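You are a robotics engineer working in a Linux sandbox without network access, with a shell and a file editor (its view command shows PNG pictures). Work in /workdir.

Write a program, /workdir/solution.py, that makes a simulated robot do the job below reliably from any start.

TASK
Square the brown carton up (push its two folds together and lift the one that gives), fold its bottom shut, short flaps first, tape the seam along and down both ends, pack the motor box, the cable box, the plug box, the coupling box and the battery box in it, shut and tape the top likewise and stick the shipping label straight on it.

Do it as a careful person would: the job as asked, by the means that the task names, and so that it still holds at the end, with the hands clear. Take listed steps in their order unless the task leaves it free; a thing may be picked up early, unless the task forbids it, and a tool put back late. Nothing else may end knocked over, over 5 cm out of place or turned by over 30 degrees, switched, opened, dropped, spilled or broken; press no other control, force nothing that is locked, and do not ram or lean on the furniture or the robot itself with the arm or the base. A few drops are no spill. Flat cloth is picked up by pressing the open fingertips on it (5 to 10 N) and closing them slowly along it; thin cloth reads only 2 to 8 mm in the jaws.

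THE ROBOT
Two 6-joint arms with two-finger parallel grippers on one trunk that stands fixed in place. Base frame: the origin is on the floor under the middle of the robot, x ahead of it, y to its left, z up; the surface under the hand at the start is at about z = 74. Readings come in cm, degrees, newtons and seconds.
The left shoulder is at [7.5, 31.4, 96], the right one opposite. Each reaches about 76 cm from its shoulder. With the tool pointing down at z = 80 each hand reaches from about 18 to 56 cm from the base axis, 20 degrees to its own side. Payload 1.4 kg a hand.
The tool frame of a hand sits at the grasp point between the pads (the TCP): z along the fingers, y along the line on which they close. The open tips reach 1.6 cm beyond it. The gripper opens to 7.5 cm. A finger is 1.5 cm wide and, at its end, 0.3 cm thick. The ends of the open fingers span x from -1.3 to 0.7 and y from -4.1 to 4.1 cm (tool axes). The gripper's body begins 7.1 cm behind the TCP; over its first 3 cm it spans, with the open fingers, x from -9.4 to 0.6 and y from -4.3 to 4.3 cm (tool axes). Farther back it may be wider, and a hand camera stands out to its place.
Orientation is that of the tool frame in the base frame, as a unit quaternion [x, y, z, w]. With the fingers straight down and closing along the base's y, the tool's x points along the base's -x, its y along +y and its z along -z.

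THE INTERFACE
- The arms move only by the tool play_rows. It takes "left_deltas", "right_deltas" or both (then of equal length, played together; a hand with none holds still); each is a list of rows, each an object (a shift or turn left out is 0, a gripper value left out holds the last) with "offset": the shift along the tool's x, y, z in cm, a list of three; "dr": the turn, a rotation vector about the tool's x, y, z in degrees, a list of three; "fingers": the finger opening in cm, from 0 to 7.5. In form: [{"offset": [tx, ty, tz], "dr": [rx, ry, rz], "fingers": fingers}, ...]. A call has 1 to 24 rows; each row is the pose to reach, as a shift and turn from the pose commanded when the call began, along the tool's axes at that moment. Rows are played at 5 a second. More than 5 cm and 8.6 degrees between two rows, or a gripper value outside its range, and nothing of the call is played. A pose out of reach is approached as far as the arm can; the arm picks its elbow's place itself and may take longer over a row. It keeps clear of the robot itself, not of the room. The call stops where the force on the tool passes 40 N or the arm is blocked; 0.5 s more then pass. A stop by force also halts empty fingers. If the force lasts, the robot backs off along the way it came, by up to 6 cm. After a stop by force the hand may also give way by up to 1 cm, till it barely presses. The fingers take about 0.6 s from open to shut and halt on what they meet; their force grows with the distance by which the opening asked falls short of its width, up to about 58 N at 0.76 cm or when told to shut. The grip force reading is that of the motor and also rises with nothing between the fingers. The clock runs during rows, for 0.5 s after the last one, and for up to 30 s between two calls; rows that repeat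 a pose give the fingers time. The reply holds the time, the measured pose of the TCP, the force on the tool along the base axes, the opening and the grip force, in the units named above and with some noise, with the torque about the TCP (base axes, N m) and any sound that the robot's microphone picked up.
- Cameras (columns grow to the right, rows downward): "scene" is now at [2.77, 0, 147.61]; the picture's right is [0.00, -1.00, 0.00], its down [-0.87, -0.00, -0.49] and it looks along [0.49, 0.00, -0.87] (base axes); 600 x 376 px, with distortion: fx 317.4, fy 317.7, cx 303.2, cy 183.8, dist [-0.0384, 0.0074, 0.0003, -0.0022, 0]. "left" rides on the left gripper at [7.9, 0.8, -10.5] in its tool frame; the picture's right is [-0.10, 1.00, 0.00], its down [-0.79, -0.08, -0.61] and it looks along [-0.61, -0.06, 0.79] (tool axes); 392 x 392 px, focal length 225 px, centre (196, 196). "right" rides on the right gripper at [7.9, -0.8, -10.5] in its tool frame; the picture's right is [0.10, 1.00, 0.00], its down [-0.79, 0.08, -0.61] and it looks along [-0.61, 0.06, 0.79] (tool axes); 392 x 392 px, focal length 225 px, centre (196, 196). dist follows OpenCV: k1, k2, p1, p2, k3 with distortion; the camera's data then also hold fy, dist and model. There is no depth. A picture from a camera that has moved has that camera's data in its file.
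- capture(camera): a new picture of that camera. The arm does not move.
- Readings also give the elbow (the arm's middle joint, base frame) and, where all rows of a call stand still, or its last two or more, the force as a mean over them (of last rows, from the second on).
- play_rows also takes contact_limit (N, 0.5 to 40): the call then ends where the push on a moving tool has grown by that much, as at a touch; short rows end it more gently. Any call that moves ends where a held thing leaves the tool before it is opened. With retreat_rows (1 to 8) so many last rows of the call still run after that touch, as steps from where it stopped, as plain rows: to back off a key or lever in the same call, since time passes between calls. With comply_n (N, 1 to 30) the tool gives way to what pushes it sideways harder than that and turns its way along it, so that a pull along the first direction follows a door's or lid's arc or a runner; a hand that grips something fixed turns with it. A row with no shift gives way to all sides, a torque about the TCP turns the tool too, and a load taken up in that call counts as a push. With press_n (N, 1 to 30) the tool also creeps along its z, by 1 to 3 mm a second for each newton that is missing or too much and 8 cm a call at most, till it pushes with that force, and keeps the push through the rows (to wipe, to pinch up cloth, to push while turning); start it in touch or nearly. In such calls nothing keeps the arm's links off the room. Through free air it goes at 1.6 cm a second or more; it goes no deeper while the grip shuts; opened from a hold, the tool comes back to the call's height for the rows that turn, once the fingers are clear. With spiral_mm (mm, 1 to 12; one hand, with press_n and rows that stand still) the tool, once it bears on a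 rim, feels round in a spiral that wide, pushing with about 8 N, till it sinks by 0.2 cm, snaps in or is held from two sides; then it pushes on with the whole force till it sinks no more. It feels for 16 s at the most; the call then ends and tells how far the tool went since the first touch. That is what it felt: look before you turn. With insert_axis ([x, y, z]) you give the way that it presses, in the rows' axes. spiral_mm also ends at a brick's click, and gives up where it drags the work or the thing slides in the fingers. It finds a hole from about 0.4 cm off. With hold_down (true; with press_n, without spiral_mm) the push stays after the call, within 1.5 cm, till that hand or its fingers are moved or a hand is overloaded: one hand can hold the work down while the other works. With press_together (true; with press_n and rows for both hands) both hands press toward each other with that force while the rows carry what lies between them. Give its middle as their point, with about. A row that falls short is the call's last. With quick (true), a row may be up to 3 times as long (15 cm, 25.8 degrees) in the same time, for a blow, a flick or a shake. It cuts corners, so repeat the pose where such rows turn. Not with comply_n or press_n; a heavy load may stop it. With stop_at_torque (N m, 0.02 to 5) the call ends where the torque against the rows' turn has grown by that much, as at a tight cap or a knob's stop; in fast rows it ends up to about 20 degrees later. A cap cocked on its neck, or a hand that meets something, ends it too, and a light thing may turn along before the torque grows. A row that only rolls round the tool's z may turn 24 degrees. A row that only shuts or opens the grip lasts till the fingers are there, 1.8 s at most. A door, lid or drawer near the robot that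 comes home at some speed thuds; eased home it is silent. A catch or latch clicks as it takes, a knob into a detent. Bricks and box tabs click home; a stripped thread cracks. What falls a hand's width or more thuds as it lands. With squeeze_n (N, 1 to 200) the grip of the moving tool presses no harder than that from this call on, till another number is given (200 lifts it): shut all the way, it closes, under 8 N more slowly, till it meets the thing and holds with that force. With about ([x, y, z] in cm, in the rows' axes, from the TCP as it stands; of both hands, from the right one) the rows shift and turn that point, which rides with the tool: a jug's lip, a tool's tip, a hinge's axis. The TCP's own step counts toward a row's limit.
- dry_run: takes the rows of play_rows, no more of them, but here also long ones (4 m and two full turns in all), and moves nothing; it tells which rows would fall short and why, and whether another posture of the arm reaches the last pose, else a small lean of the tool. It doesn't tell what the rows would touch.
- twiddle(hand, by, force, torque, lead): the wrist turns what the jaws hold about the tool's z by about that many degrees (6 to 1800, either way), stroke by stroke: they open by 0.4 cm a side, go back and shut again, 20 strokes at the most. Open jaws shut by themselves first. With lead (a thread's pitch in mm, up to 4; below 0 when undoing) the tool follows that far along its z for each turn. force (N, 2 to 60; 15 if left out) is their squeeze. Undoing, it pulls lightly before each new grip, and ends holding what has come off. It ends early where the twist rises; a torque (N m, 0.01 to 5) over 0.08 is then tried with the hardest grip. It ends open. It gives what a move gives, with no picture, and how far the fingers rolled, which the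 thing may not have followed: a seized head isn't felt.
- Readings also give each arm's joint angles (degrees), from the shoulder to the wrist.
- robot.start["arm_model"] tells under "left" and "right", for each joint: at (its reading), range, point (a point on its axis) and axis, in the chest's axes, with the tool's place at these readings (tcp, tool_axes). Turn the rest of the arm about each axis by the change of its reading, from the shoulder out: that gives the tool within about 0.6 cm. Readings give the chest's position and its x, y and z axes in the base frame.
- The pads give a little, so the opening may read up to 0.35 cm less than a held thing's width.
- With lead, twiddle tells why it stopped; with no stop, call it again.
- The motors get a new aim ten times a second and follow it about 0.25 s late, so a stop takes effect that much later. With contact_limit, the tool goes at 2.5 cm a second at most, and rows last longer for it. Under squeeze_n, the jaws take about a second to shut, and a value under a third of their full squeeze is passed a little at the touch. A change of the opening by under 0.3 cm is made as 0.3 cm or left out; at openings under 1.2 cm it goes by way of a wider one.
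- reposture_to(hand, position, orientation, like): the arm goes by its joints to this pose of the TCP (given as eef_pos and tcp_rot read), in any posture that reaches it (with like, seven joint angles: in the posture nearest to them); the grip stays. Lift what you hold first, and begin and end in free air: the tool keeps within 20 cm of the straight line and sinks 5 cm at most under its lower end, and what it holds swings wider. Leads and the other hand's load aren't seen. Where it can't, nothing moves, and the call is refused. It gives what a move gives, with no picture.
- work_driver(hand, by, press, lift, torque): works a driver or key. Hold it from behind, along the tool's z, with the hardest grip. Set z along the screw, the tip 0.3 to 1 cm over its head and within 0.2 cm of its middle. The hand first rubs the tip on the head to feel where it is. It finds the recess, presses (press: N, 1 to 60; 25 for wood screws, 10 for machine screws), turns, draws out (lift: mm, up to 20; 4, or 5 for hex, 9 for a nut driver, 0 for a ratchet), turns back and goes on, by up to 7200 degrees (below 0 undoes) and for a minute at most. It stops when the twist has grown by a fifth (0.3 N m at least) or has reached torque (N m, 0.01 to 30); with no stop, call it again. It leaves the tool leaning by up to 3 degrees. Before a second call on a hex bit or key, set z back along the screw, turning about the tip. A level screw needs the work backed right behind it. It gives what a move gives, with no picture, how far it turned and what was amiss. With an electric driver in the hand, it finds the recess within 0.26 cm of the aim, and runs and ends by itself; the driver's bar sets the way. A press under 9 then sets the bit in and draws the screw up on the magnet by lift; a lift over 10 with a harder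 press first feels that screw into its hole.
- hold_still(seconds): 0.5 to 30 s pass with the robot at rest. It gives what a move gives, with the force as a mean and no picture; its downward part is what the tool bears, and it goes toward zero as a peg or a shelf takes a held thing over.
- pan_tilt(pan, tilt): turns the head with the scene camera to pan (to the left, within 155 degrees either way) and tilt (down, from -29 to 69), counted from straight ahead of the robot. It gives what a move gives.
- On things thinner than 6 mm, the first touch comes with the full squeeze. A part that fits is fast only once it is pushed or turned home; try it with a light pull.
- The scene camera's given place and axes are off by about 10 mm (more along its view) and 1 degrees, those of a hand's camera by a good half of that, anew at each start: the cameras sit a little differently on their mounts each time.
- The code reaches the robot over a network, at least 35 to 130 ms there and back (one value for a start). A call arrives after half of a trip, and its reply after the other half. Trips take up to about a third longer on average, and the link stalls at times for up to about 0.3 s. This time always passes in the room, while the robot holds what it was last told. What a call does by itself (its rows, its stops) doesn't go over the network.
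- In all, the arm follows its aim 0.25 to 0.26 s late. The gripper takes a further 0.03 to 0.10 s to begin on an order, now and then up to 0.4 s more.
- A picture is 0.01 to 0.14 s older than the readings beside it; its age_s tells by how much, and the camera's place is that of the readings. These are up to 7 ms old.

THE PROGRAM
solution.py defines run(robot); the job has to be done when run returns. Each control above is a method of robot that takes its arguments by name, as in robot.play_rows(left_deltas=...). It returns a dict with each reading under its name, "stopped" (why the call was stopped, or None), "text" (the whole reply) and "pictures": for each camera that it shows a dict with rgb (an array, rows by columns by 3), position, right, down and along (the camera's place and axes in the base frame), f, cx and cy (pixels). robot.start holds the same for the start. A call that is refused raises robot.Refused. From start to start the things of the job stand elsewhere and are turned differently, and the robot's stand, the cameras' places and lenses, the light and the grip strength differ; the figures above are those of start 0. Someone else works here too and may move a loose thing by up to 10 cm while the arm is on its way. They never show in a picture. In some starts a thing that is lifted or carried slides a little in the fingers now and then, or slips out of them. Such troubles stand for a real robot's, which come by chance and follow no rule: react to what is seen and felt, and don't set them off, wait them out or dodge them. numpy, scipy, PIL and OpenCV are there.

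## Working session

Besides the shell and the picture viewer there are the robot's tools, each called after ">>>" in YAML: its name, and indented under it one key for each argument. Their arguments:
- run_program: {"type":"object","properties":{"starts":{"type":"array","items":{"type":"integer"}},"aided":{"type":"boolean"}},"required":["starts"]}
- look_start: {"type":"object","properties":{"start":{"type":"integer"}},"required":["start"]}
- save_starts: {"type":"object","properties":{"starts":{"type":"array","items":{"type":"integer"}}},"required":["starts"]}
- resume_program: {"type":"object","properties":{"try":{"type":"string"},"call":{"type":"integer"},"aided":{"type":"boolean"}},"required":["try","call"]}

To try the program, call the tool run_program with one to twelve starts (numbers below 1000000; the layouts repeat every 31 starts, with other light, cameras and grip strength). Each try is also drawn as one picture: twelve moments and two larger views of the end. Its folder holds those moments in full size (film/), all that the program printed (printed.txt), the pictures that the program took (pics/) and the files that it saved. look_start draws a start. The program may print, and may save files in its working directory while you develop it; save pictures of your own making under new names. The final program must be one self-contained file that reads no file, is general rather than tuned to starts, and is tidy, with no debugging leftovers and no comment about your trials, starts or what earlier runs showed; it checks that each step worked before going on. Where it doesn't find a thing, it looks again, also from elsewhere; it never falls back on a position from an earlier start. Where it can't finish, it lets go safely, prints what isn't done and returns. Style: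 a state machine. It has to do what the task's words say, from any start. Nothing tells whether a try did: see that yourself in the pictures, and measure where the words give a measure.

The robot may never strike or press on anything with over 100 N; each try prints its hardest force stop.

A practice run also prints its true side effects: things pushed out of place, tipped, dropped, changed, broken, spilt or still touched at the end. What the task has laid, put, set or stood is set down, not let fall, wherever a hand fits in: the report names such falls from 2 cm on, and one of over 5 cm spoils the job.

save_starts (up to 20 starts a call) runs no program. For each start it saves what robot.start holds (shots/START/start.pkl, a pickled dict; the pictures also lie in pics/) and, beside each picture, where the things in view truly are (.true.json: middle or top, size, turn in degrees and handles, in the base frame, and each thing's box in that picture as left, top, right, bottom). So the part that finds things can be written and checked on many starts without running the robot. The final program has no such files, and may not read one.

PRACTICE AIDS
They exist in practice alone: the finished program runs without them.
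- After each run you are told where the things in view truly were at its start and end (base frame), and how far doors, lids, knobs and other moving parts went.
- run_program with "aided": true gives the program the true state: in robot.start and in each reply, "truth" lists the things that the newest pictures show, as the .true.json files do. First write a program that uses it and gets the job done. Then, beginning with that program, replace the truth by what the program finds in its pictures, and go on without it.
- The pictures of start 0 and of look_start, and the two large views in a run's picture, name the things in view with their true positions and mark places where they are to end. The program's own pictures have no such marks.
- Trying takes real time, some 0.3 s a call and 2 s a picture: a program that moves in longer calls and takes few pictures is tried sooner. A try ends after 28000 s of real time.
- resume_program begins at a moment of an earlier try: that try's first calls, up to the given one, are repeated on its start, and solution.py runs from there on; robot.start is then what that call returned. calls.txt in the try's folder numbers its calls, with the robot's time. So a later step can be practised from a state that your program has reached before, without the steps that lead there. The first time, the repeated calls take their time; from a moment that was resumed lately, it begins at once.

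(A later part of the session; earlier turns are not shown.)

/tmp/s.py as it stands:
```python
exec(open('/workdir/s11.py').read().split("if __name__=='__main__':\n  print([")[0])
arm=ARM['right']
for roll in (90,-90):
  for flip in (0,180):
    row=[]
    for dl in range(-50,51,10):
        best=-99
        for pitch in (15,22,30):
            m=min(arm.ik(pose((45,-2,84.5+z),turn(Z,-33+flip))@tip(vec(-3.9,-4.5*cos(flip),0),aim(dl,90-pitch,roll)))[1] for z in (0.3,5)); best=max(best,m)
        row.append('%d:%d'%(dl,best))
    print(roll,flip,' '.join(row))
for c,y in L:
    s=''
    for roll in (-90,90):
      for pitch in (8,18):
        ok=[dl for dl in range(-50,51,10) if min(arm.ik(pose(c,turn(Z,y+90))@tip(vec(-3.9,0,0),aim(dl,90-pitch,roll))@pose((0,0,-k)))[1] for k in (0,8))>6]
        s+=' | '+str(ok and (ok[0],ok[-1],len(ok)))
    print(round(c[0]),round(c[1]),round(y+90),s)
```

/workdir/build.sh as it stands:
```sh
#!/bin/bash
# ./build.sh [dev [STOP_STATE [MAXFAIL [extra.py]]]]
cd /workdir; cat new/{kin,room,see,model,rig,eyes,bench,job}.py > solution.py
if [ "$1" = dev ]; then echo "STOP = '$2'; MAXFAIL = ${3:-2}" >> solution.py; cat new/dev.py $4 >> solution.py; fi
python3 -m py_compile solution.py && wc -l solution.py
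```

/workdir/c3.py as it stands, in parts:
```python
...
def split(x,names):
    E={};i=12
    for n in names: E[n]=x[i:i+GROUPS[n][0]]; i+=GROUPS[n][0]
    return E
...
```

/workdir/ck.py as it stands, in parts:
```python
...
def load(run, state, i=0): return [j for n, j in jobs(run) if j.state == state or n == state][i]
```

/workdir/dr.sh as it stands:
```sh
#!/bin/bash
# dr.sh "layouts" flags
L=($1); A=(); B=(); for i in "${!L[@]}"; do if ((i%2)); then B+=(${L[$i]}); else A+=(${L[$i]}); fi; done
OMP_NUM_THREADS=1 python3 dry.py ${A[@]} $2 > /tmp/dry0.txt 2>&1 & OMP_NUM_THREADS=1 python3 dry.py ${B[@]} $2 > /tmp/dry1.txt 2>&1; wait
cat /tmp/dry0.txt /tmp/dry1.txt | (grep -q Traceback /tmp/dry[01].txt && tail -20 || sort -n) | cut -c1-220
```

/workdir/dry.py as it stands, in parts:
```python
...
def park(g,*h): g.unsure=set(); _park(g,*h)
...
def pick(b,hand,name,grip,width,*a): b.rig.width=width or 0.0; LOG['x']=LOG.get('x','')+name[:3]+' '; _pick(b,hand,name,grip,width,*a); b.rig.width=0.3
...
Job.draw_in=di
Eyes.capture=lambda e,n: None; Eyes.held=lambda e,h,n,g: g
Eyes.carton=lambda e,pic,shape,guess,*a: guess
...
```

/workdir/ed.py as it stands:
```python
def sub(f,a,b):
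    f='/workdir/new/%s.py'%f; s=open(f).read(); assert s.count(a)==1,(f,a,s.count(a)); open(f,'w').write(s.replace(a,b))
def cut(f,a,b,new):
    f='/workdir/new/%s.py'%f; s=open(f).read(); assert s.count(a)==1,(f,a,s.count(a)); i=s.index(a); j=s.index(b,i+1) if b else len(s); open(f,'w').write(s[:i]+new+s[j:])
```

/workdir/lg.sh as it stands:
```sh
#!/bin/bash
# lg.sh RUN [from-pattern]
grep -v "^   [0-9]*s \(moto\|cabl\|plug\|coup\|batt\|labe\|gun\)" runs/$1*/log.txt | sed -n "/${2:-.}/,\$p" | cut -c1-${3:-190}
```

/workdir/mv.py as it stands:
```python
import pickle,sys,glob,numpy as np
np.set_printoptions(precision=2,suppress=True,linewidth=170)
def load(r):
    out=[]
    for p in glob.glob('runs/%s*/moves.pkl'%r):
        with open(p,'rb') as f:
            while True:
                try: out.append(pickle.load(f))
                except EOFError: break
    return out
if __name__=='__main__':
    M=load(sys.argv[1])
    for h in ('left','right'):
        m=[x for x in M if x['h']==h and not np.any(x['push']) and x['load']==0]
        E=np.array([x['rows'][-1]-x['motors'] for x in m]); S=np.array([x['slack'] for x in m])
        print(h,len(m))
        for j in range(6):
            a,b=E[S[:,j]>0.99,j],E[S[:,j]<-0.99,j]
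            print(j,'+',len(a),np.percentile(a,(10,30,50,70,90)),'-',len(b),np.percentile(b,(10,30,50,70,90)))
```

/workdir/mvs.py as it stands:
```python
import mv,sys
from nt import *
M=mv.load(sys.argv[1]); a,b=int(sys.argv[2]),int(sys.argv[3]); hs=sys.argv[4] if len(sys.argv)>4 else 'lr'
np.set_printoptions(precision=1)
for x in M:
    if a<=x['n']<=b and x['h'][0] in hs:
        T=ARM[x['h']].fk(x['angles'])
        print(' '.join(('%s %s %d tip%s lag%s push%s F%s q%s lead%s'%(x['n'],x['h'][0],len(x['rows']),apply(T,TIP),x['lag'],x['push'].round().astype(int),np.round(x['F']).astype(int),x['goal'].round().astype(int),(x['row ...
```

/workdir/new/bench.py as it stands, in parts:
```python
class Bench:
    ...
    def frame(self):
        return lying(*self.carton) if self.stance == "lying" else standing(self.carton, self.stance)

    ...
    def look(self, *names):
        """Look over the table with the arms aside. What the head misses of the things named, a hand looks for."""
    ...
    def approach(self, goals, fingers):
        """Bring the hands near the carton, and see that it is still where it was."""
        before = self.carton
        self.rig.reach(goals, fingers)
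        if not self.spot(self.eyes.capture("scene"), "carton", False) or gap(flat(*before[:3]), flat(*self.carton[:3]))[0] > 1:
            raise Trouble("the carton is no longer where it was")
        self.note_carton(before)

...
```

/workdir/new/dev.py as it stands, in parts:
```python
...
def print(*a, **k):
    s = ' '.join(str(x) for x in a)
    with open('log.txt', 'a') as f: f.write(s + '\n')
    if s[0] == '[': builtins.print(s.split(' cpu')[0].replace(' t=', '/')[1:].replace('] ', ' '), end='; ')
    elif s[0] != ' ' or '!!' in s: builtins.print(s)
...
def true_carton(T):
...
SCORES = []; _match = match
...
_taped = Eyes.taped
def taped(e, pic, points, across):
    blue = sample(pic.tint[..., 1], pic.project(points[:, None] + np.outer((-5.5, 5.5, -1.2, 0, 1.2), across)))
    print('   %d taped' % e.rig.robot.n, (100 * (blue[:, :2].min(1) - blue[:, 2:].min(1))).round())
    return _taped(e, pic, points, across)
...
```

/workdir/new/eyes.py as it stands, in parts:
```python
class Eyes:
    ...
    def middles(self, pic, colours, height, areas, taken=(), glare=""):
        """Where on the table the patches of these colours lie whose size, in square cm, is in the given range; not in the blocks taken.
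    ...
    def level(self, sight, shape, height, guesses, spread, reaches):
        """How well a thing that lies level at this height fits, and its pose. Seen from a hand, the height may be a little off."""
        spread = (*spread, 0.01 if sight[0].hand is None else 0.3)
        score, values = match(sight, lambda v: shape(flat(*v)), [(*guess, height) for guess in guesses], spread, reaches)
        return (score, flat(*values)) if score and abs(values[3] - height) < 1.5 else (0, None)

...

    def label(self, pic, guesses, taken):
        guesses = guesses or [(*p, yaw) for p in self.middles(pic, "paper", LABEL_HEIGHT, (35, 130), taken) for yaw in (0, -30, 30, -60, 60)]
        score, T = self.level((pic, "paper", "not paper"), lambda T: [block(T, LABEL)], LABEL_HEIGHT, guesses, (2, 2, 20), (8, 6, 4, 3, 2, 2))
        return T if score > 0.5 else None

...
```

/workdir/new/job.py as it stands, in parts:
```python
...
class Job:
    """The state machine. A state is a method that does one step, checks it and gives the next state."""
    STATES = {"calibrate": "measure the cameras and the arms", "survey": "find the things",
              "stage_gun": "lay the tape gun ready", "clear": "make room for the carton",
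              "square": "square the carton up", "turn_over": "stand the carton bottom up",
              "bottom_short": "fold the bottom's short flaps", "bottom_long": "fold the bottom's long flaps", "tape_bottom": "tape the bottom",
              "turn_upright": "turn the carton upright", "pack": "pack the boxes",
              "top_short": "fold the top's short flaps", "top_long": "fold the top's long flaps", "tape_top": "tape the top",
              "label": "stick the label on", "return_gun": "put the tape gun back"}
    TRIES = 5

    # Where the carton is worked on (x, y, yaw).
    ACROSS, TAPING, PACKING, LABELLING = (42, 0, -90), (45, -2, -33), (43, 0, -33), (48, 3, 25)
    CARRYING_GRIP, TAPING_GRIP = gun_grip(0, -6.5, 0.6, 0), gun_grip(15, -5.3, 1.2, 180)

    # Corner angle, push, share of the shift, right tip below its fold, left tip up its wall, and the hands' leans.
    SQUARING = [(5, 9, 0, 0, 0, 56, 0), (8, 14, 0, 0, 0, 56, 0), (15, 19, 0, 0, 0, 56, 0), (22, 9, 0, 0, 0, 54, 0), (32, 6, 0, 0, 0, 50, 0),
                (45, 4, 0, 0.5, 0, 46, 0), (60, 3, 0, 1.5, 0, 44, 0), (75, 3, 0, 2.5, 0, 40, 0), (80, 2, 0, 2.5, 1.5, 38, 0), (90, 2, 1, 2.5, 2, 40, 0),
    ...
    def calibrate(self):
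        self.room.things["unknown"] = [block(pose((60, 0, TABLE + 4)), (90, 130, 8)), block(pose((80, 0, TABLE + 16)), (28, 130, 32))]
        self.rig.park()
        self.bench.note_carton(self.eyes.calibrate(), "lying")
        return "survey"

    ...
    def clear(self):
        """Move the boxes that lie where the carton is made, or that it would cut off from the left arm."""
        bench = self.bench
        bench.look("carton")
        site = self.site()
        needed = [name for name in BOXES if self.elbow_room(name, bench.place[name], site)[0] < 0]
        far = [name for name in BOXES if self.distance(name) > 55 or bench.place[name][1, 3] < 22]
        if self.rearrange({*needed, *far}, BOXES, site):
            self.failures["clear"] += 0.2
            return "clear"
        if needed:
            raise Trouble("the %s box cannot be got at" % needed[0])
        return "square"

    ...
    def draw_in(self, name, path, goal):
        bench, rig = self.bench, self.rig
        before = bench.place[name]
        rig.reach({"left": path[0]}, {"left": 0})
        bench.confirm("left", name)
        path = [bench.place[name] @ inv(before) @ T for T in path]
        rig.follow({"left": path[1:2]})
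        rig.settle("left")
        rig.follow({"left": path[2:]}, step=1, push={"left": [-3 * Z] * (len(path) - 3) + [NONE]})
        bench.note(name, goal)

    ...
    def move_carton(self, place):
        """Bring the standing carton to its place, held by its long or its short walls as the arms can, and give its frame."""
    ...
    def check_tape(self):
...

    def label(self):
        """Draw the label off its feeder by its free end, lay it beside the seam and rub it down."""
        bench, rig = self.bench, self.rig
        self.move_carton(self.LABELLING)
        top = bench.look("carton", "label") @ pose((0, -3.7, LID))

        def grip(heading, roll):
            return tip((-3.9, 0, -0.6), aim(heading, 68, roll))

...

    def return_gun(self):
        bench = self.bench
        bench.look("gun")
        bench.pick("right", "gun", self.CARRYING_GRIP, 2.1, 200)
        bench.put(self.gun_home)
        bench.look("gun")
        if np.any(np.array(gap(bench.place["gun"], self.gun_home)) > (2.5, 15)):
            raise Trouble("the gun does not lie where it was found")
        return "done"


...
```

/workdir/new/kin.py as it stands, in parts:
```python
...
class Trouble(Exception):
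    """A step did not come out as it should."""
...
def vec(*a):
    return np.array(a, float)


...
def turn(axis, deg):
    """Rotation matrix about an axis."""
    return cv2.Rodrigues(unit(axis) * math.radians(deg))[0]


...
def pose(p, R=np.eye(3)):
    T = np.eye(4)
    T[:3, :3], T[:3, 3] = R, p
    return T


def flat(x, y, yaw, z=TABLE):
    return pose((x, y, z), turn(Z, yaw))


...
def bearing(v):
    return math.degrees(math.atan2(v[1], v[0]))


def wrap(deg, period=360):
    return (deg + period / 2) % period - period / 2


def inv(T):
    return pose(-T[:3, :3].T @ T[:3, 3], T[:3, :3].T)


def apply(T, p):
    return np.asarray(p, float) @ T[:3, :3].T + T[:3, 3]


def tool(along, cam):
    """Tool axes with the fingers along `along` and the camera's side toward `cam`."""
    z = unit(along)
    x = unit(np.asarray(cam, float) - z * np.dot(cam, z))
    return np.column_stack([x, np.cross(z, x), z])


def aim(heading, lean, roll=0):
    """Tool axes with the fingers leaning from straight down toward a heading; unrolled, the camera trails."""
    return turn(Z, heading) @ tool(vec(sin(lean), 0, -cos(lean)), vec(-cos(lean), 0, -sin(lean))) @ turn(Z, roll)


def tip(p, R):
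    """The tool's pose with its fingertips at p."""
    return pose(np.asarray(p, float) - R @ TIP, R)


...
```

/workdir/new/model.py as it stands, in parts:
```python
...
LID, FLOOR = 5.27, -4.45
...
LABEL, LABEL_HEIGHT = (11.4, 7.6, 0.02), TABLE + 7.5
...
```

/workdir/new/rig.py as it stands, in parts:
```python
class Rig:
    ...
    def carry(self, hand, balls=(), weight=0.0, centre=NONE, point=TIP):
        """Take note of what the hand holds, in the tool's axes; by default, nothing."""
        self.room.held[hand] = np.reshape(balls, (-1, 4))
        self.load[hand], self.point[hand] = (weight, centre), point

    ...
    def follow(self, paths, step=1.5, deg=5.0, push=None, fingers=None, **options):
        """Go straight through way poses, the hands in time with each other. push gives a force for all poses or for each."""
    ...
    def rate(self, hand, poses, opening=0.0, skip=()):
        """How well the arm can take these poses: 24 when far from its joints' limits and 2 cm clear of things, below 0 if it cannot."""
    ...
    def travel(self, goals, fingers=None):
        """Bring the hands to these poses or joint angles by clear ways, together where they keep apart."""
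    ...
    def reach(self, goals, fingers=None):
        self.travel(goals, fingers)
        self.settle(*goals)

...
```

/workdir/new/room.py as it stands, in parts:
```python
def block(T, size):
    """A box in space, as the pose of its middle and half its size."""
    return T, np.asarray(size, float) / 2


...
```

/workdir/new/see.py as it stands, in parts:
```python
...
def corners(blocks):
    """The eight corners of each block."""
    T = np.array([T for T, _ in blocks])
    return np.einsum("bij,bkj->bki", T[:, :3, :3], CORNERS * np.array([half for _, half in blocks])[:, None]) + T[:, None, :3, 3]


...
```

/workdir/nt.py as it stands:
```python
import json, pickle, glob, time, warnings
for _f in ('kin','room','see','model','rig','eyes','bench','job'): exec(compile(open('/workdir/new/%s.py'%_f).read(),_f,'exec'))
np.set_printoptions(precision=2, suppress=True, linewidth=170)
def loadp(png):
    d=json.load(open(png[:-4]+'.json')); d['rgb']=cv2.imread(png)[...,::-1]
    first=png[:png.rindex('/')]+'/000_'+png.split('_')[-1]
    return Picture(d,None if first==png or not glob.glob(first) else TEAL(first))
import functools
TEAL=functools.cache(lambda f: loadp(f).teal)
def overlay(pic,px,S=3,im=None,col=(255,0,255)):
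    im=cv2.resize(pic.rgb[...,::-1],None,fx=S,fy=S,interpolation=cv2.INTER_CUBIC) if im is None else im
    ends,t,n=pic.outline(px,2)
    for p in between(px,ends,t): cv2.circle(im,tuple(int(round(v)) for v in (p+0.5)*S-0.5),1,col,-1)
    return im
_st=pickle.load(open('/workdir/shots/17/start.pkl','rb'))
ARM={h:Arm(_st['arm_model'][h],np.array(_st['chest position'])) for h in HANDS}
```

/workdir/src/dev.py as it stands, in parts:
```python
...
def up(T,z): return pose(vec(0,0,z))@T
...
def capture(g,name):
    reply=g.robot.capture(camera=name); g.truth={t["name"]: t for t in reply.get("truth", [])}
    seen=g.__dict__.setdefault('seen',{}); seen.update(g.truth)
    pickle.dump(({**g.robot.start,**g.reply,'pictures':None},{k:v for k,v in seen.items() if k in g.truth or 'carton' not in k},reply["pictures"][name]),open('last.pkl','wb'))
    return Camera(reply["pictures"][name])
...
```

```bash
cd /workdir; python3 - <<'E'
from ed import *
cut('eyes','    def label(self, pic, guesses, taken):','    def taped(','''    def label(self, pic, guesses, taken=(), height=LABEL_HEIGHT):
        guesses = guesses or [(*p, yaw) for p in self.middles(pic, "paper", height, (35, 130), taken) for yaw in (0, -30, 30, -60, 60)]
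        score, T = self.level((pic, "paper", "not paper"), lambda T: [block(T, LABEL)], height, guesses, (2, 2, 20), (8, 6, 4, 3, 2, 2))
        return T if score > 0.5 else None

''')
cut('job','    def label(self):','    def return_gun(self):','''    def stuck_label(self):
        """The pose of the label in the frame of the carton's top, if it lies there."""
        top = up(self.bench.look("carton"), LID)
        guesses = [(*apply(top, (x, y, 0))[:2], bearing(top[:3, 0])) for x in (0, -3, 3) for y in (-3.7, 0)]
        L = self.eyes.label(self.eyes.capture("scene"), guesses, height=top[2, 3])
        return None if L is None else inv(top) @ L

    def rub(self, top, *points, force=5):
        """Stroke the label with the left fingertips through these points (x, y, z on the carton's top), pressing where z is 0."""
        self.rig.follow({"left": [top @ tip(p, aim(-90, 42)) for p in points]}, step=1.2, push={"left": [-force * Z * (p[2] == 0) for p in points]})

    def label(self):
        """Draw the label off its feeder by its free end, lay it beside the seam and tack its far half down."""
        bench, rig = self.bench, self.rig
        if self.failures["label"] and self.stuck_label() is not None:
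            return "rub_label"
        self.move_carton(self.LABELLING)
        bench.look("carton", "label")

        def grip(heading, roll):
            return tip((-3.7, 0, 0.2), aim(heading, 68, roll))

        def taking(*hold):
            return [bench.place["label"] @ pose((-way, 0, 0.8 * rise)) @ grip(*hold) for way, rise in ((5, 1), (0, 0), (2, 2), (8, 8))]

        def laying(heading, roll):
            points = (-3, 9), (-3, 4.5), (-3.6, 2.5), (-3.9, 0.8), (-6, 1), (-9, 1.5), (-9, 4)
            return [bench.frame() @ tip((x, -3.7, LID + z), aim(heading, 72, roll)) for x, z in points]
        hold = max(itertools.product(range(-20, 25, 5), (-90, 90)),
                   key=lambda hold: rig.rate("right", taking(*hold) + laying(*hold), 0, ["label", "carton"]) - 0.5 * abs(hold[0]))
        bench.pick("right", "label", grip(*hold), 0, 200, vec(-5, 0, 0.8))
        rig.follow({"right": taking(*hold)[2:]}, step=1)
        rig.carry("right", [(0, 0, z, 4) for z in (4, 8)])
        try:
            bench.approach({"right": laying(*hold)[0]}, {})
        except Trouble:
            rig.park()
            rig.reach({"right": bench.look("carton") @ inv(bench.frame()) @ laying(*hold)[0]})
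        path, top = laying(*hold), up(bench.frame(), LID)
        rig.follow({"right": path[1:4]}, step=0.7)
        rig.carry("right")
        rig.travel({"left": top @ tip((4.5, -3.7, 4), aim(-90, 42))}, {"left": 0})
        self.rub(top, (4.5, -3.7, 0.5), (4.5, -3.7, 0), (0.5, -3.7, 0), force=6)
        rig.grip("right", 1.2)
        rig.follow({"right": path[4:]}, step=0.8)
        self.rub(top, (0.5, -3.7, 0.01), (0.5, -3.7, 3))
        if self.stuck_label() is None:
            raise Trouble("it is not to be seen on the carton")
        return "rub_label"

    def rub_label(self):
        L = self.stuck_label()
        if L is None:
            raise Trouble("it is not to be seen on the carton")
        top = up(self.bench.frame(), LID)
        x, y = L[:2, 3]
        self.bench.approach({"left": top @ tip((x, y, 4), aim(-90, 42))}, {"left": 0})
        for aside, end in itertools.product((0, -2.6, 2.6), (-5, 5)):
            self.rub(top, (x, y + aside, 1.5), (x, y + aside, 0), (x + end, y + aside, 0), (x + end, y + aside, 1.5))
        L = self.stuck_label()
        if L is None or abs(bearing(L[:3, 0])) > 8 or np.any(np.abs(corners([block(L, LABEL)])[0, :, :2]) > (12.6, 9.3)):
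            print("The label does not lie straight on the carton's top.")
        return "return_gun"

''')
sub('job','''            rig.park()
            rig.reach({"right": bench.look("carton") @ inv(bench.frame()) @ laying(*hold)[0]})
''','''            bench.look("carton")
            rig.reach({"right": laying(*hold)[0]})
''')
sub('job','"label": "stick the label on", ','"label": "stick the label on", "rub_label": "rub the label down", ')
sub('job','''        bench, rig = self.bench, self.rig
        self.move_carton(self.TAPING)
        bench.look("gun")
''','''        bench, rig = self.bench, self.rig
        if self.failures[self.state]:
            with contextlib.suppress(Trouble):
                return self.check_tape()
        self.move_carton(self.TAPING)
        bench.look("gun")
''')
sub('job','TRIES = 5','TRIES = 6')
E
cat >> new/dev.py <<'E'
_stuck = Job.stuck_label
def stuck(j):
    L = _stuck(j); T = j.rig.robot.truth; t = T.get('shipping label'); F = true_carton(T)[0]
    print('   %d label' % j.rig.robot.n, None if L is None else (L[:2, 3], round(bearing(L[:3, 0]), 1)), 'q%.2f' % max(SCORES or [0]), t and F is not None and (apply(inv(F), vec(*t['centre'])), round(wrap(t['yaw'] - bearing(F[:3, 0]), 90), 1))); SCORES.clear()
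    return L
Job.stuck_label = stuck
E
sed -i 's/^Eyes.capture=lambda e,n: None;/Job.stuck_label=lambda j: pose((0,-3.7,0)); Eyes.capture=lambda e,n: None;/' dry.py; ./build.sh; ./dr.sh "0 1 2 3 4 5 6 7 8 9 10 11 12 13 14 15 16 17 18 19"
```

```text
1896 solution.py
0 865s cpu 34  | mot cab bat plu  / mot cab plu cou bat  
1 816s cpu 31  | cou cab  / mot cab plu cou bat  
2 871s cpu 37  | cab bat cou plu  / mot cab plu cou bat  
3 928s cpu 34  | plu mot bat hook-cab(4) hook-cou(14) cou  / mot cab cab plu cou bat  
4 882s cpu 33  | cou bat plu hook-cab(4) cab  / mot cab plu cou bat  
5 842s cpu 30  | plu cou bat  / mot cab plu cou bat  
6 865s cpu 29  | mot cou bat plu  / mot cab plu cou bat  
7 869s cpu 28  | bat hook-plu(14) plu hook-cou(6) cou  / mot cab plu cou bat  
8 856s cpu 36  | mot bat plu hook-cab(10)  / mot cab plu cou bat  
9 868s cpu 30  | cou cab bat  / mot cab plu plu cou bat  
10 867s cpu 33  | cab cou plu bat  / mot cab plu cou bat  
11 902s cpu 29  | mot cou plu bat hook-cab(14) cab  / mot cab plu cou bat  
12 886s cpu 28  | mot bat plu  / mot cab cab plu cou cou bat  
13 827s cpu 22  | plu bat  / mot cab plu cou bat  
14 869s cpu 36  | bat cou hook-plu(12) plu  / mot cab cab plu cou bat  
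15 867s cpu 33 tape_bottom(m5 c-4.3 a2.3) tape_top(m22 c-4.3 a2.5) | cab plu  / mot mot cab plu cou bat bat  
16 861s cpu 29  | mot plu hook-bat(10) bat  / mot cab plu cou bat  
17 879s cpu 34  | mot plu cou cab bat  / mot cab plu cou bat  
18 876s cpu 28  | cab mot plu hook-bat(6) bat  / mot cab plu cou bat  
19 834s cpu 29  | cou bat plu  / mot cab plu cou bat  
```

```bash
cd /workdir; ./build.sh dev none 4
```

```text
2035 solution.py
```

>>> run_program:
  starts: [31,37,38,39,40]
  aided: true

```text
start 31: the program ran to its end; ended at 743 s after 411 calls; force stops 0; side effects: none; picture: runs/125_start31/film.png
truly, at the start (base frame, cm): brown carton middle [35.4, 5.1, 74.2], turned -76.0 degrees; motor box middle [27.3, 29.6, 76.1], turned 139.0 degrees; brown carton inside top [31.1, 4.0, 82.8], turned -76.0 degrees; cable box middle [40.1, 25.1, 75.8], turned -92.0 degrees; plug box middle [61.6, 6.8, 75.6], turned 144.0 degrees; coupling box middle [52.8, 30.6, 76.0], turned -119.0 degrees; battery box middle [55.6, 18.6, 75.3], turned 78.0 degrees; brown carton back bottom flap middle [30.5, -13.7, 75.2], turned to 0.0 degrees (shut 90.0, open 0.0); brown carton back wall middle [39.6, -11.4, 75.2], turned to 178.0 degrees (shut 90.0, open 0.0); brown carton left wall middle [34.5, 8.5, 74.9], turned to 2.0 degrees (shut 90.0, open 0.0); brown carton left top flap middle [43.3, 10.7, 74.9], turned to 0.0 degrees (shut 90.0, open 0.0); brown carton front bottom flap middle [26.3, 2.8, 74.2], turned to 0.0 degrees (shut 90.0, open 0.0); brown carton left bottom flap middle [25.8, 6.3, 74.9], turned to 0.0 degrees (shut 90.0, open 0.0); brown carton front top flap middle [44.5, 7.4, 74.2], turned to 0.0 degrees (shut 90.0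, open 0.0); brown carton back top flap middle [48.7, -9.0, 75.2], turned to 0.0 degrees (shut 90.0, open 0.0); red tape gun middle [50.1, -42.4, 76.9], turned 32.0 degrees
truly, at the end (base frame, cm): brown carton middle [38.2, -12.9, 87.6], turned -31.0 degrees; motor box middle [31.3, 40.3, 76.1], turned -157.0 degrees; brown carton inside top [42.6, -5.4, 92.1], turned -31.0 degrees; cable box middle [48.9, 42.3, 75.8], turned -134.0 degrees; plug box middle [42.2, 49.8, 75.6], turned -152.0 degrees; coupling box middle [52.8, 30.6, 76.0], turned -119.0 degrees; battery box middle [58.4, 39.7, 75.3], turned 71.0 degrees; shipping label middle [74.9, -43.0, 81.5], turned -65.0 degrees; red tape gun middle [44.0, -42.5, 76.9], turned 45.0 degrees; brown carton front bottom flap middle [38.2, -12.8, 97.0], turned to 1.2 degrees (shut 90.0, open 0.0)
truly, parts that move: brown carton back bottom flap turns from 90 (shut) to 0 (open) degrees: 0 at the start, -17.4 to 2.7 on the way, -2.5 at the end; brown carton back wall turns from 90 (shut) to 0 (open) degrees: 178 at the start, 45 to 178 on the way, 93 at the end; brown carton left wall turns from 90 (shut) to 0 (open) degrees: 2 at the start, 2 to 135 on the way, 87 at the end; brown carton left top flap turns from 90 (shut) to 0 (open) degrees: 0 at the start, -1.3 to 0 on the way, -1.3 at the end; brown carton front bottom flap turns from 90 (shut) to 0 (open) degrees: 0 at the start, -6.7 to 2.9 on the way, 1.2 at the end; brown carton left bottom flap turns from 90 (shut) to 0 (open) degrees: 0 at the start, 0 to 32.4 on the way, 15.4 at the end; brown carton front top flap turns from 90 (shut) to 0 (open) degrees: 0 at the start, -11 to 6.2 on the way, 0.4 at the end; brown carton back top flap turns from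 90 (shut) to 0 (open) degrees: 0 at the start, 0 to 7.7 on the way, 7 at the end
1/2 calibrate; 57/100 survey; 61/105 stage_gun; 84/136 clear; 101/162 clear; 125/193 clear; 151/227 clear; 177/264 clear; 180/269 square; 192/301 turn_over; 209/341 bottom_short; Could not fold the bottom's short flaps: the near flap does not give.
223/373 bottom_short; 249/428 bottom_long; Could not fold the bottom's long flaps: the left flap does not give.
292/520 bottom_long; Could not fold the bottom's long flaps: the left flap does not give.
   !! call 315 stopped: stopped in row 2 (left hand): the arm was blocked (hand on something outside); the commanded pose is now the measured one
322/577 bottom_long; Could not fold the bottom's long flaps: the carton does not come to its place.
411/743 bottom_long;

start 37: the program ran to its end; ended at 1321 s after 717 calls; force stops 0; side effects: none; picture: runs/125_start37/film.png
truly, at the start (base frame, cm): brown carton middle [40.0, -4.9, 74.2], turned -111.0 degrees; motor box middle [24.7, 21.5, 76.1], turned -89.0 degrees; brown carton inside top [35.8, -3.4, 82.8], turned -111.0 degrees; cable box middle [46.9, 39.6, 75.8], turned -160.0 degrees; plug box middle [60.1, 17.2, 75.6], turned 178.0 degrees; coupling box middle [40.8, 19.8, 76.0], turned -10.0 degrees; battery box middle [48.8, 18.6, 75.3], turned -135.0 degrees; shipping label middle [66.8, -37.1, 81.5], turned -82.0 degrees; brown carton front bottom flap middle [31.2, -1.6, 74.2], turned to 0.0 degrees (shut 90.0, open 0.0); brown carton back bottom flap middle [25.2, -17.5, 75.2], turned to 0.0 degrees (shut 90.0, open 0.0); brown carton left bottom flap middle [32.8, 1.5, 74.9], turned to 0.0 degrees (shut 90.0, open 0.0); brown carton back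 wall middle [34.0, -20.8, 75.2], turned to 178.0 degrees (shut 90.0, open 0.0); brown carton left wall middle [41.2, -1.6, 74.9], turned to 2.0 degrees (shut 90.0, open 0.0); brown carton front top flap middle [48.8, -8.2, 74.2], turned to 0.0 degrees (shut 90.0, open 0.0); brown carton back top flap middle [42.8, -24.1, 75.2], turned to 0.0 degrees (shut 90.0, open 0.0); brown carton left top flap middle [49.6, -4.8, 74.9], turned to 0.0 degrees (shut 90.0, open 0.0)
truly, at the end (base frame, cm): brown carton middle [51.4, -5.4, 79.2], turned -157.0 degrees; shipping label middle [49.6, -0.8, 84.5], turned -67.0 degrees; red tape gun middle [59.8, -40.5, 76.9], turned 111.0 degrees
truly, parts that move: brown carton front bottom flap turns from 90 (shut) to 0 (open) degrees: 0 at the start, -1.2 to 90.4 on the way, 90 at the end; brown carton back bottom flap turns from 90 (shut) to 0 (open) degrees: 0 at the start, -1.5 to 90.4 on the way, 90 at the end; brown carton left bottom flap turns from 90 (shut) to 0 (open) degrees: 0 at the start, 0 to 159.7 on the way, 89.7 at the end; brown carton back wall turns from 90 (shut) to 0 (open) degrees: 178 at the start, 45 to 178 on the way, 89.2 at the end; brown carton left wall turns from 90 (shut) to 0 (open) degrees: 2 at the start, 2 to 135 on the way, 90.8 at the end; brown carton front top flap turns from 90 (shut) to 0 (open) degrees: 0 at the start, 0 to 90.3 on the way, 90.1 at the end; brown carton back top flap turns from 90 (shut) to 0 (open) degrees: 0 at the start, 0 to 90.3 on the way, 89.7 at the end; brown carton left top flap turns from 90 (shut) to 0 (open) degrees: 0 at the start, -18.1 to 121.7 on the way, 89.9 at the end
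1/2 calibrate; 57/101 survey; 61/105 stage_gun; 81/134 clear; 103/169 clear; 125/202 clear; 145/233 clear; 167/265 clear; 170/271 square; 188/310 turn_over; 207/353 bottom_short; 218/379 bottom_long; 258/467 tape_bottom; 319/596 turn_upright; 341/650 pack; 367/690 pack; 394/734 pack; 421/777 pack; 447/819 pack; Could not pack the boxes: the battery has slid in the fingers.
481/869 pack; Could not pack the boxes: the battery has slid in the fingers.
511/912 pack; 535/948 top_short; 548/980 top_long; 572/1033 tape_top;    !! call 628 stopped: stopped in row 9 (right hand): the held thing left the tool; the commanded pose is now the measured one
   !! call 628 heard thud
Could not tape the top: a move was cut short (stopped in row 9 (right hand): the held thing left the tool; the commanded pose is now the measured one).
638/1169 tape_top; 648/1186 label; 695/1279 rub_label; 710/1314 return_gun; Could not put the tape gun back: the right hand cannot reach [ 63. -46.  83.].
717/1321 return_gun;

start 38: the program ran to its end; ended at 946 s after 529 calls; force stops 0; side effects: none; picture: runs/125_start38/film.png
truly, at the start (base frame, cm): brown carton middle [49.9, 11.3, 74.2], turned -105.0 degrees; motor box middle [30.9, 48.3, 76.1], turned 88.0 degrees; brown carton inside top [45.6, 12.5, 82.8], turned -105.0 degrees; cable box middle [42.6, 48.2, 75.8], turned -124.0 degrees; plug box middle [70.8, 36.2, 75.6], turned 92.0 degrees; coupling box middle [72.4, 18.5, 76.0], turned 102.0 degrees; battery box middle [64.1, 27.1, 75.3], turned 130.0 degrees; shipping label middle [71.2, -26.2, 81.5], turned -102.0 degrees; brown carton back bottom flap middle [36.5, -2.7, 75.2], turned to 0.0 degrees (shut 90.0, open 0.0); brown carton back wall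 middle [45.6, -5.1, 75.2], turned to 178.0 degrees (shut 90.0, open 0.0); brown carton front bottom flap middle [40.8, 13.7, 74.2], turned to 0.0 degrees (shut 90.0, open 0.0); brown carton left bottom flap middle [42.1, 17.0, 74.9], turned to 0.0 degrees (shut 90.0, open 0.0); brown carton back top flap middle [54.6, -7.5, 75.2], turned to 0.0 degrees (shut 90.0, open 0.0); brown carton left wall middle [50.8, 14.7, 74.9], turned to 2.0 degrees (shut 90.0, open 0.0); brown carton front top flap middle [59.0, 9.0, 74.2], turned to 0.0 degrees (shut 90.0, open 0.0); brown carton left top flap middle [59.5, 12.5, 74.9], turned to 0.0 degrees (shut 90.0, open 0.0)
truly, at the end (base frame, cm): brown carton middle [39.2, -7.3, 79.2], turned 150.0 degrees; motor box middle [42.7, 6.3, 76.8], turned -30.0 degrees; brown carton inside top [43.5, 0.2, 74.8], turned 150.0 degrees; cable box middle [36.9, -0.9, 76.5], turned 152.0 degrees; plug box middle [51.4, 1.4, 76.3], turned -27.0 degrees; coupling box middle [44.4, -3.5, 76.6], turned 62.0 degrees; battery box middle [47.4, -7.3, 76.0], turned 61.0 degrees; shipping label middle [71.2, -26.2, 81.5], turned -102.0 degrees; red tape gun middle [37.2, -39.6, 76.9], turned 44.0 degrees
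truly, parts that move: brown carton back bottom flap turns from 90 (shut) to 0 (open) degrees: 0 at the start, -1.7 to 90.4 on the way, 90 at the end; brown carton back wall turns from 90 (shut) to 0 (open) degrees: 178 at the start, 45 to 178 on the way, 92 at the end; brown carton front bottom flap turns from 90 (shut) to 0 (open) degrees: 0 at the start, -1.5 to 90.4 on the way, 90 at the end; brown carton left bottom flap turns from 90 (shut) to 0 (open) degrees: 0 at the start, 0 to 158.3 on the way, 89.7 at the end; brown carton back top flap turns from 90 (shut) to 0 (open) degrees: 0 at the start, 0 to 3.6 on the way, 0.3 at the end; brown carton left wall turns from 90 (shut) to 0 (open) degrees: 2 at the start, 2 to 135 on the way, 88 at the end; brown carton front top flap turns from 90 (shut) to 0 (open) degrees: 0 at the start, -0.1 to 1.2 on the way, 1 at the end; brown carton left top flap turns from 90 (shut) to 0 (open) degrees: 0 at the start, -23.5 to 0.2 on the way, -9.2 at the end
1/2 calibrate; 56/99 survey; 60/103 stage_gun; 80/133 clear; 102/162 clear; 122/195 clear; 135/216 clear; 158/250 clear; 161/254 square; Could not square the carton up: its folds do not give.
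180/290 square; Could not square the carton up: its folds do not give.
196/321 square; Could not square the carton up: its folds do not give.
212/352 square; 231/392 turn_over; 250/435 bottom_short; 261/461 bottom_long; 298/544 tape_bottom; 356/662 turn_upright; 378/716 pack; 402/755 pack; 430/799 pack; 459/843 pack; 488/888 pack; 521/935 top_short; Could not fold the top's short flaps: the right hand cannot reach [56. -8. 92.].
529/946 top_short;

start 39: the program ran to its end; ended at 1265 s after 698 calls; force stops 0; side effects: none; picture: runs/125_start39/film.png
truly, at the start (base frame, cm): motor box middle [29.1, 29.6, 76.1], turned 160.0 degrees; brown carton inside top [34.7, 7.8, 82.8], turned -106.0 degrees; cable box middle [67.8, 25.7, 75.8], turned -84.0 degrees; plug box middle [59.4, -5.2, 75.6], turned -7.0 degrees; coupling box middle [49.8, 42.5, 76.0], turned -170.0 degrees; battery box middle [57.9, 31.5, 75.3], turned 56.0 degrees; shipping label middle [69.3, -35.2, 81.5], turned -76.0 degrees; brown carton back bottom flap middle [25.4, -7.2, 75.2], turned to 0.0 degrees (shut 90.0, open 0.0); brown carton back wall middle [34.4, -9.8, 75.2], turned to 178.0 degrees (shut 90.0, open 0.0); brown carton left bottom flap middle [31.3, 12.4, 74.9], turned to 0.0 degrees (shut 90.0, open 0.0); brown carton front bottom flap middle [30.0, 9.1, 74.2], turned to 0.0 degrees (shut 90.0, open 0.0); brown carton left wall middle [40.0, 9.9, 74.9], turned to 2.0 degrees (shut 90.0, open 0.0); brown carton back top flap middle [43.4, -12.3, 75.2], turned to 0.0 degrees (shut 90.0, open 0.0); brown carton left top flap middle [48.6, 7.5, 74.9], turned to 0.0 degrees (shut 90.0, open 0.0); brown carton front top flap middle [48.0, 4.0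, 74.2], turned to 0.0 degrees (shut 90.0, open 0.0); red tape gun middle [46.7, -37.0, 76.9], turned -13.0 degrees
truly, at the end (base frame, cm): brown carton middle [52.5, -5.3, 79.2], turned -156.0 degrees; shipping label middle [50.3, -0.5, 84.6], turned -66.0 degrees; red tape gun middle [46.7, -37.1, 76.9], turned -12.0 degrees
truly, parts that move: brown carton back bottom flap turns from 90 (shut) to 0 (open) degrees: 0 at the start, -2.2 to 90.5 on the way, 90 at the end; brown carton back wall turns from 90 (shut) to 0 (open) degrees: 178 at the start, 45 to 178 on the way, 89.3 at the end; brown carton left bottom flap turns from 90 (shut) to 0 (open) degrees: 0 at the start, 0 to 159.7 on the way, 89.7 at the end; brown carton front bottom flap turns from 90 (shut) to 0 (open) degrees: 0 at the start, -1.8 to 90.4 on the way, 90 at the end; brown carton left wall turns from 90 (shut) to 0 (open) degrees: 2 at the start, 2 to 135 on the way, 90.7 at the end; brown carton back top flap turns from 90 (shut) to 0 (open) degrees: 0 at the start, 0 to 90.3 on the way, 90.1 at the end; brown carton left top flap turns from 90 (shut) to 0 (open) degrees: 0 at the start, -1.4 to 122 on the way, 89.9 at the end; brown carton front top flap turns from 90 (shut) to 0 (open) degrees: 0 at the start, 0 to 90.3 on the way, 90.1 at the end
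1/2 calibrate; 58/106 survey; 62/110 stage_gun; 86/143 clear; 105/168 clear; 126/198 clear; Could not make room for the carton: the plug is no longer where it was.
137/221 clear; 161/256 clear; 172/274 clear; 175/280 square; 194/320 turn_over; 212/360 bottom_short; 223/385 bottom_long; 261/469 tape_bottom; 321/592 turn_upright; 344/646 pack;    !! call 351 stopped: stopped in row 6 (left hand): the held thing left the tool; the commanded pose is now the measured one
Could not pack the boxes: a move was cut short (stopped in row 6 (left hand): the held thing left the tool; the commanded pose is now the measured one).
361/666 pack; 384/700 pack; 410/743 pack; 437/785 pack; 466/830 pack; 493/871 top_short; 505/899 top_long; 529/949 tape_top; 608/1104 label; 657/1198 rub_label; 674/1234 return_gun; The carton is packed, taped and labelled.

start 40: the program ran to its end; ended at 390 s after 215 calls; force stops 0; side effects: none; picture: runs/125_start40/film.png
truly, at the start (base frame, cm): brown carton middle [38.2, -6.5, 74.2], turned -119.0 degrees; motor box middle [27.6, 24.0, 76.1], turned 82.0 degrees; brown carton inside top [34.3, -4.3, 82.8], turned -119.0 degrees; cable box middle [55.2, 19.6, 75.8], turned 166.0 degrees; plug box middle [48.9, 30.2, 75.6], turned 75.0 degrees; coupling box middle [21.8, 11.8, 76.0], turned -151.0 degrees; battery box middle [59.1, 7.3, 75.3], turned 163.0 degrees; shipping label middle [61.0, -43.6, 81.5], turned -56.0 degrees; brown carton back wall middle [29.8, -21.3, 75.2], turned to 178.0 degrees (shut 90.0, open 0.0); brown carton back bottom flap middle [21.7, -16.7, 75.2], turned to 0.0 degrees (shut 90.0, open 0.0); brown carton front bottom flap middle [30.0, -1.9, 74.2], turned to 0.0 degrees (shut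 90.0, open 0.0); brown carton left wall middle [39.9, -3.5, 74.9], turned to 2.0 degrees (shut 90.0, open 0.0); brown carton back top flap middle [38.0, -25.9, 75.2], turned to 0.0 degrees (shut 90.0, open 0.0); brown carton left bottom flap middle [32.0, 1.0, 74.9], turned to 0.0 degrees (shut 90.0, open 0.0); brown carton front top flap middle [46.3, -11.1, 74.2], turned to 0.0 degrees (shut 90.0, open 0.0); brown carton left top flap middle [47.7, -7.9, 74.9], turned to 0.0 degrees (shut 90.0, open 0.0)
truly, at the end (base frame, cm): motor box middle [27.6, 24.0, 76.1], turned 82.0 degrees; brown carton inside top [29.8, -7.8, 82.8], turned -108.0 degrees; cable box middle [46.1, 46.1, 75.8], turned -158.0 degrees; plug box middle [48.9, 30.2, 75.6], turned 75.0 degrees; coupling box middle [37.0, 35.7, 76.0], turned 99.0 degrees; battery box middle [61.1, 28.6, 75.3], turned -122.0 degrees; shipping label middle [61.0, -43.6, 81.5], turned -56.0 degrees; red tape gun middle [37.3, -52.0, 76.9], turned 35.0 degrees; brown carton right top flap middle [36.2, -31.4, 74.5], turned to 0.0 degrees (shut 90.0, open 0.0); brown carton back wall middle [28.8, -25.3, 75.2], turned to 178.0 degrees (shut 90.0, open 0.0); brown carton back top flap middle [37.7, -28.2, 75.1], turned to 0.3 degrees (shut 90.0, open 0.0); brown carton back bottom flap middle [19.8, -22.4, 75.1], turned to 0.4 degrees (shut 90.0, open 0.0); label feeder middle [63.1, -42.1, 77.7], turned -56.0 degrees
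truly, parts that move: brown carton back wall turns from 90 (shut) to 0 (open) degrees: 178 at the start, 176.2 to 178 on the way, 178 at the end; brown carton back bottom flap turns from 90 (shut) to 0 (open) degrees: 0 at the start, 0 to 0.4 on the way, 0.4 at the end; brown carton front bottom flap turns from 90 (shut) to 0 (open) degrees: 0 at the start, 0 to 0.9 on the way, 0.3 at the end; brown carton left wall turns from 90 (shut) to 0 (open) degrees: 2 at the start, 2 to 3.8 on the way, 2 at the end; brown carton back top flap turns from 90 (shut) to 0 (open) degrees: 0 at the start, 0 to 0.6 on the way, 0.3 at the end; brown carton left bottom flap turns from 90 (shut) to 0 (open) degrees: 0 at the start, -1 to 0 on the way, -0.4 at the end; brown carton front top flap turns from 90 (shut) to 0 (open) degrees: 0 at the start, -0.2 to 0.2 on the way, 0.1 at the end; brown carton left top flap turns from 90 (shut) to 0 (open) degrees: 0 at the start, 0 to 0.3 on the way, 0.2 at the end
1/2 calibrate; 59/114 survey; 63/119 stage_gun; 88/152 clear; Could not make room for the carton: the coupling is no longer where it was.
97/169 clear; 113/196 clear; 132/227 clear; 152/258 clear; 155/263 square; Could not square the carton up: its corners stand at 2 degrees.
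177/308 square; Could not square the carton up: its corners stand at 2 degrees.
196/349 square; Could not square the carton up: its corners stand at 2 degrees.
215/390 square;
```

```bash
cd /workdir; python3 mvs.py 125_start38 162 226 | awk '$3>=9 && $3<=30' | grep -v "q\[-50" | grep -v "push\[0 0 0\]" | cut -c1-150; echo; python3 mvs.py 125_start40 156 195 | awk '$3>=9 && $3<=30' | grep -v "q\[-50" | grep -v "push\[0 0 0\]"| cut -c1-150; ./lg.sh 125_start40 "] square" | grep "s carton"; ./lg.sh 125_start38 "] square" | grep "s carton" | head -5
```

```text
172 l 11 tip[51.3 24.7 73.8] lag[-0.6 0.1 -0.6] push[-1 -4 -7] F[-6 3 10] q[-12 76 53 59 34 -10] lead[2 3 0 -2 3 0]
172 r 11 tip[44.1 -15.9 74. ] lag[-0.1 -0.1 -0.3] push[1 4 -2] F[-6 -8 2] q[21 41 102 26 98 35] lead[2 1 -1 -2 -3 2]
173 l 21 tip[51.4 24.8 73.9] lag[-0.5 0.1 -0.5] push[-1 -4 -3] F[9 8 -1] q[-9 70 59 54 44 -4] lead[2 -1 1 -1 0 1]
173 r 21 tip[44. -13.9 85.1] lag[-1.4 -2.9 -0.3] push[1 4 -1] F[-11 -13 1] q[26 36 82 52 99 40] lead[3 1 -2 -7 -6 3]
174 l 13 tip[51.5 25.2 73.7] lag[-0.4 0.5 -0.6] push[0 0 -7] F[0 0 7] q[-12 76 53 59 34 -10] lead[0 3 0 -3 3 -2]
174 r 13 tip[43.3 -17.9 73.8] lag[-0.2 0.3 -0.5] push[0 0 -2] F[5 3 -3] q[18 39 106 23 97 32] lead[0 -2 1 -1 1 -1]
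188 l 11 tip[52.6 25.1 73.8] lag[0.1 0.1 -0.6] push[-1 -4 -7] F[1 4 8] q[-12 80 44 66 35 -12] lead[2 3 1 -2 3 -1]
188 r 11 tip[43.9 -15. 73.9] lag[-0.1 0.2 -0.3] push[1 4 -2] F[-7 -5 1] q[22 41 102 26 98 37] lead[1 1 -1 -2 -2 2]
189 l 21 tip[52.5 25.1 73.9] lag[-0. 0.1 -0.4] push[-1 -4 -3] F[11 8 0] q[-10 73 52 59 44 -6] lead[2 -1 1 1 0 1]
189 r 21 tip[43.9 -13.2 84.9] lag[-1.5 -2.7 -0.4] push[1 4 -1] F[-9 -14 0] q[27 37 81 52 99 42] lead[2 1 -3 -7 -5 3]
190 l 13 tip[52.7 25.5 73.7] lag[0.1 0.5 -0.6] push[0 0 -7] F[4 2 6] q[-12 80 44 66 35 -12] lead[0 3 0 -1 3 -2]
190 r 13 tip[43.1 -17. 73.8] lag[-0.2 0.6 -0.4] push[0 0 -2] F[6 3 -2] q[19 39 106 24 98 34] lead[0 -2 1 0 1 -1]
204 l 11 tip[50.6 26.2 73.9] lag[0.3 -0. -0.5] push[-1 -4 -7] F[-6 2 8] q[-14 76 53 65 35 -17] lead[2 3 1 -1 2 -1]
204 r 11 tip[40.9 -13.5 73.9] lag[-0.1 0.3 -0.3] push[1 4 -2] F[-4 -6 1] q[25 37 108 24 99 41] lead[1 1 -2 -2 -2 2]
205 l 21 tip[50.6 26.3 74. ] lag[0.3 0.1 -0.4] push[-1 -4 -3] F[10 7 -2] q[-11 69 61 58 44 -10] lead[2 -1 1 1 1 1]
205 r 21 tip[40.8 -11.6 85. ] lag[-1.6 -2.6 -0.3] push[1 4 -1] F[-9 -13 1] q[30 33 87 51 100 46] lead[2 1 -2 -8 -4 3]
206 l 13 tip[50.6 26.7 73.8] lag[0.4 0.5 -0.6] push[0 0 -7] F[-2 -2 6] q[-14 76 53 65 35 -17] lead[0 2 1 -2 4 -2]
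206 r 13 tip[40. -15.8 73.8] lag[-0.3 0.3 -0.4] push[0 0 -2] F[3 3 -3] q[23 35 113 21 99 38] lead[0 -2 1 0 0 -1]
223 l 11 tip[51.6 27. 73.9] lag[0.5 0.4 -0.4] push[-1 -4 -7] F[-8 2 10] q[-14 81 42 72 36 -19] lead[2 3 2 -2 2 0]
223 r 11 tip[41.1 -12.7 74.3] lag[0.2 0.4 0. ] push[1 4 -2] F[-7 -8 2] q[26 38 107 25 100 44] lead[1 1 -2 -2 -2 2]
224 l 21 tip[51.5 26.8 74. ] lag[0.4 0.2 -0.4] push[-1 -4 -3] F[10 8 0] q[-12 73 53 63 45 -12] lead[2 -1 1 1 1 1]
224 r 21 tip[42.4 -8.6 85.3] lag[-0.1 -0.2 -0. ] push[1 4 -1] F[-7 -9 0] q[31 33 86 52 101 48] lead[1 1 -1 -4 -2 2]
226 l 29 tip[49.2 21.4 78. ] lag[-0.1 0.2 -0.4] push[-2 -6 2] F[-8 -2 1] q[-10 72 59 66 23 -19] lead[1 2 -1 5 -5 0]
226 r 29 tip[45.6 3.9 83.5] lag[-0.5 1. 0.1] push[2 6 -2] F[-2 -6 4] q[34 39 87 26 85 50] lead[1 1 0 -6 -3 2]

166 l 11 tip[45.7 3. 74.1] lag[-0. 0.1 -0.6] push[-2 -3 -7] F[-6 6 9] q[16 72 60 47 34 1] lead[2 3 1 -2 3 0]
166 r 11 tip[26.1 -32.7 74.4] lag[0.5 -0.1 -0.2] push[2 3 -2] F[-7 -6 2] q[-14 29 129 35 86 15] lead[2 1 -1 -1 -5 2]
167 l 21 tip[45.4 2.6 74.4] lag[-0.3 -0.3 -0.3] push[-2 -3 -3] F[7 3 0] q[18 68 62 47 44 4] lead[2 -1 1 0 1 1]
167 r 21 tip[29.7 -26.8 85.6] lag[1.7 1.4 -0.2] push[2 3 -1] F[1 -2 -4] q[-5 15 117 61 84 24] lead[1 -1 -1 1 -1 1]
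168 l 24 tip[44.3 1. 80.2] lag[-1.1 -1.5 1.4] push[-3 -5 2] F[-11 0 3] q[15 72 59 51 22 -2] lead[-1 1 -1 1 -2 -1]
168 r 24 tip[38. -12.1 84.7] lag[1.7 1.5 0.8] push[3 5 -2] F[0 -1 4] q[10 23 115 36 62 44] lead[1 1 1 -2 -1 1]
185 l 11 tip[42.4 1.4 74.2] lag[-0.1 -0. -0.5] push[-2 -4 -7] F[0 4 9] q[19 68 69 42 34 1] lead[2 3 0 -2 2 -1]
185 r 11 tip[25.2 -35.5 74.5] lag[0.1 -0. -0.2] push[2 4 -2] F[-9 -4 5] q[-19 36 121 44 88 6] lead[2 1 -1 -2 -5 2]
186 l 21 tip[42.1 1. 74.3] lag[-0.4 -0.3 -0.4] push[-2 -3 -3] F[10 2 -2] q[21 64 70 42 44 5] lead[1 -1 1 0 1 1]
186 r 21 tip[28.6 -29.7 85.5] lag[1.4 1.3 -0.3] push[2 3 -1] F[1 -2 -4] q[-10 21 112 67 85 14] lead[1 -2 -1 1 -1 1]
187 l 23 tip[43.7 3.9 80.2] lag[-0.7 -1.4 1.4] push[-2 -5 2] F[-10 -1 3] q[12 75 52 68 23 -17] lead[0 2 -2 2 -2 -2]
187 r 23 tip[38. -9.6 84.5] lag[1.5 1.6 0.7] push[2 5 -2] F[1 -1 2] q[12 31 105 44 58 42] lead[0 1 1 -2 -2 1]
   156s carton [ 38  -6 -29   2] e[-0.3  0.  -0.2] 0 tilt1 th2  q0.99
   172s carton [ 35  -9 -25   2] e[-0.2  0.  -0.3] 0 tilt1 th2  q0.98
   178s carton [ 35  -9 -25   2] e[-0.2  0.  -0.3] 0 tilt1 th2  q0.99
   191s carton [ 34  -9 -21   2] e[-0.3  0.  -0.3] 0 tilt1 th2  q0.99
   197s carton [ 34  -9 -21   2] e[-0.2  0.  -0.3] 0 tilt1 th2  q0.99
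   210s carton [ 34  -9 -18   2] e[-0.3  0.1 -0.3] 0 tilt1 th2  q0.99
   162s carton [ 49  11 -15   1]  q0.99
   181s carton [ 50  12 -16   1]  q0.98
   197s carton [ 50  12 -17   1]  q0.99
   213s carton [ 51  13 -18   1]  q0.98
   230s carton [ 48   6 -26  86] e[-0.5 -0.1  0.1] -0 tilt1 th90  q0.71
```

```bash
cd /workdir; cat > a_.py <<'E'
from nt import *
LAY=pickle.load(open('layouts.pkl','rb'))
class Robot:
    class Refused(Exception): pass
    def __init__(s,n): s.start=pickle.load(open(f'shots/{n}/start.pkl','rb'))
j=Job(Robot(17)); rig=j.rig
for n in range(20):
    F=flat(*LAY[n]['carton']); out=''
    for lean in (46,56):
      for al in (0,2.5):
        out+=' |'
        for v in (0,7,14):
            out+=' %4d'%max(rig.rate('left',[F@tip((a,13.2,z),aim(-90+s*v,lean,-90)) for z in (0.1,4)],0,['table']) for a in (al,-al) for s in (1,-1))
    out+=' R'
    for p in (0,7,14,21): out+=' %4d'%max(rig.rate('right',[F@tip((0,y,z),turn(Y,-s*p)@tool(-Z,-X)) for y,z in ((-30,0.1),(-30,4),(-24,12))],0,['table']) for s in (1,-1))
    if any(int(x)<12 for x in out.split() if x not in '|R'): print('%2d'%n,out)
E
python3 a_.py
```

```text
 1  |  -54  -48  -38 |  -29  -21  -11 |  -61  -53  -41 |  -36  -26  -14 R   24   24   24   24
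 3  |   24   24   24 |   24   24   24 |   24   24   24 |   24   24   24 R -105   18   24   24
 4  | -112   15   24 |   15   24   24 | -120   11   24 |    4   24   24 R   24   24   24   24
 5  |   24   24   24 |   24   24   24 |   24   24   24 |   24   24   24 R -102   21   24   24
 7  | -140 -120    1 | -118 -100   20 | -161 -138 -112 | -140 -117    9 R   24   24   24   24
 9  |   12   24   24 |   23   24   24 | -105   23   24 |   11   24   24 R  -40  -23   -5   13
12  | -169 -148 -125 | -146 -125 -103 | -188 -164 -137 | -166 -143 -116 R   24   24   24   20
18  |   24   24   24 |   24   24   24 |   24   24   24 |   24   24   24 R -117 -113   19   24
```

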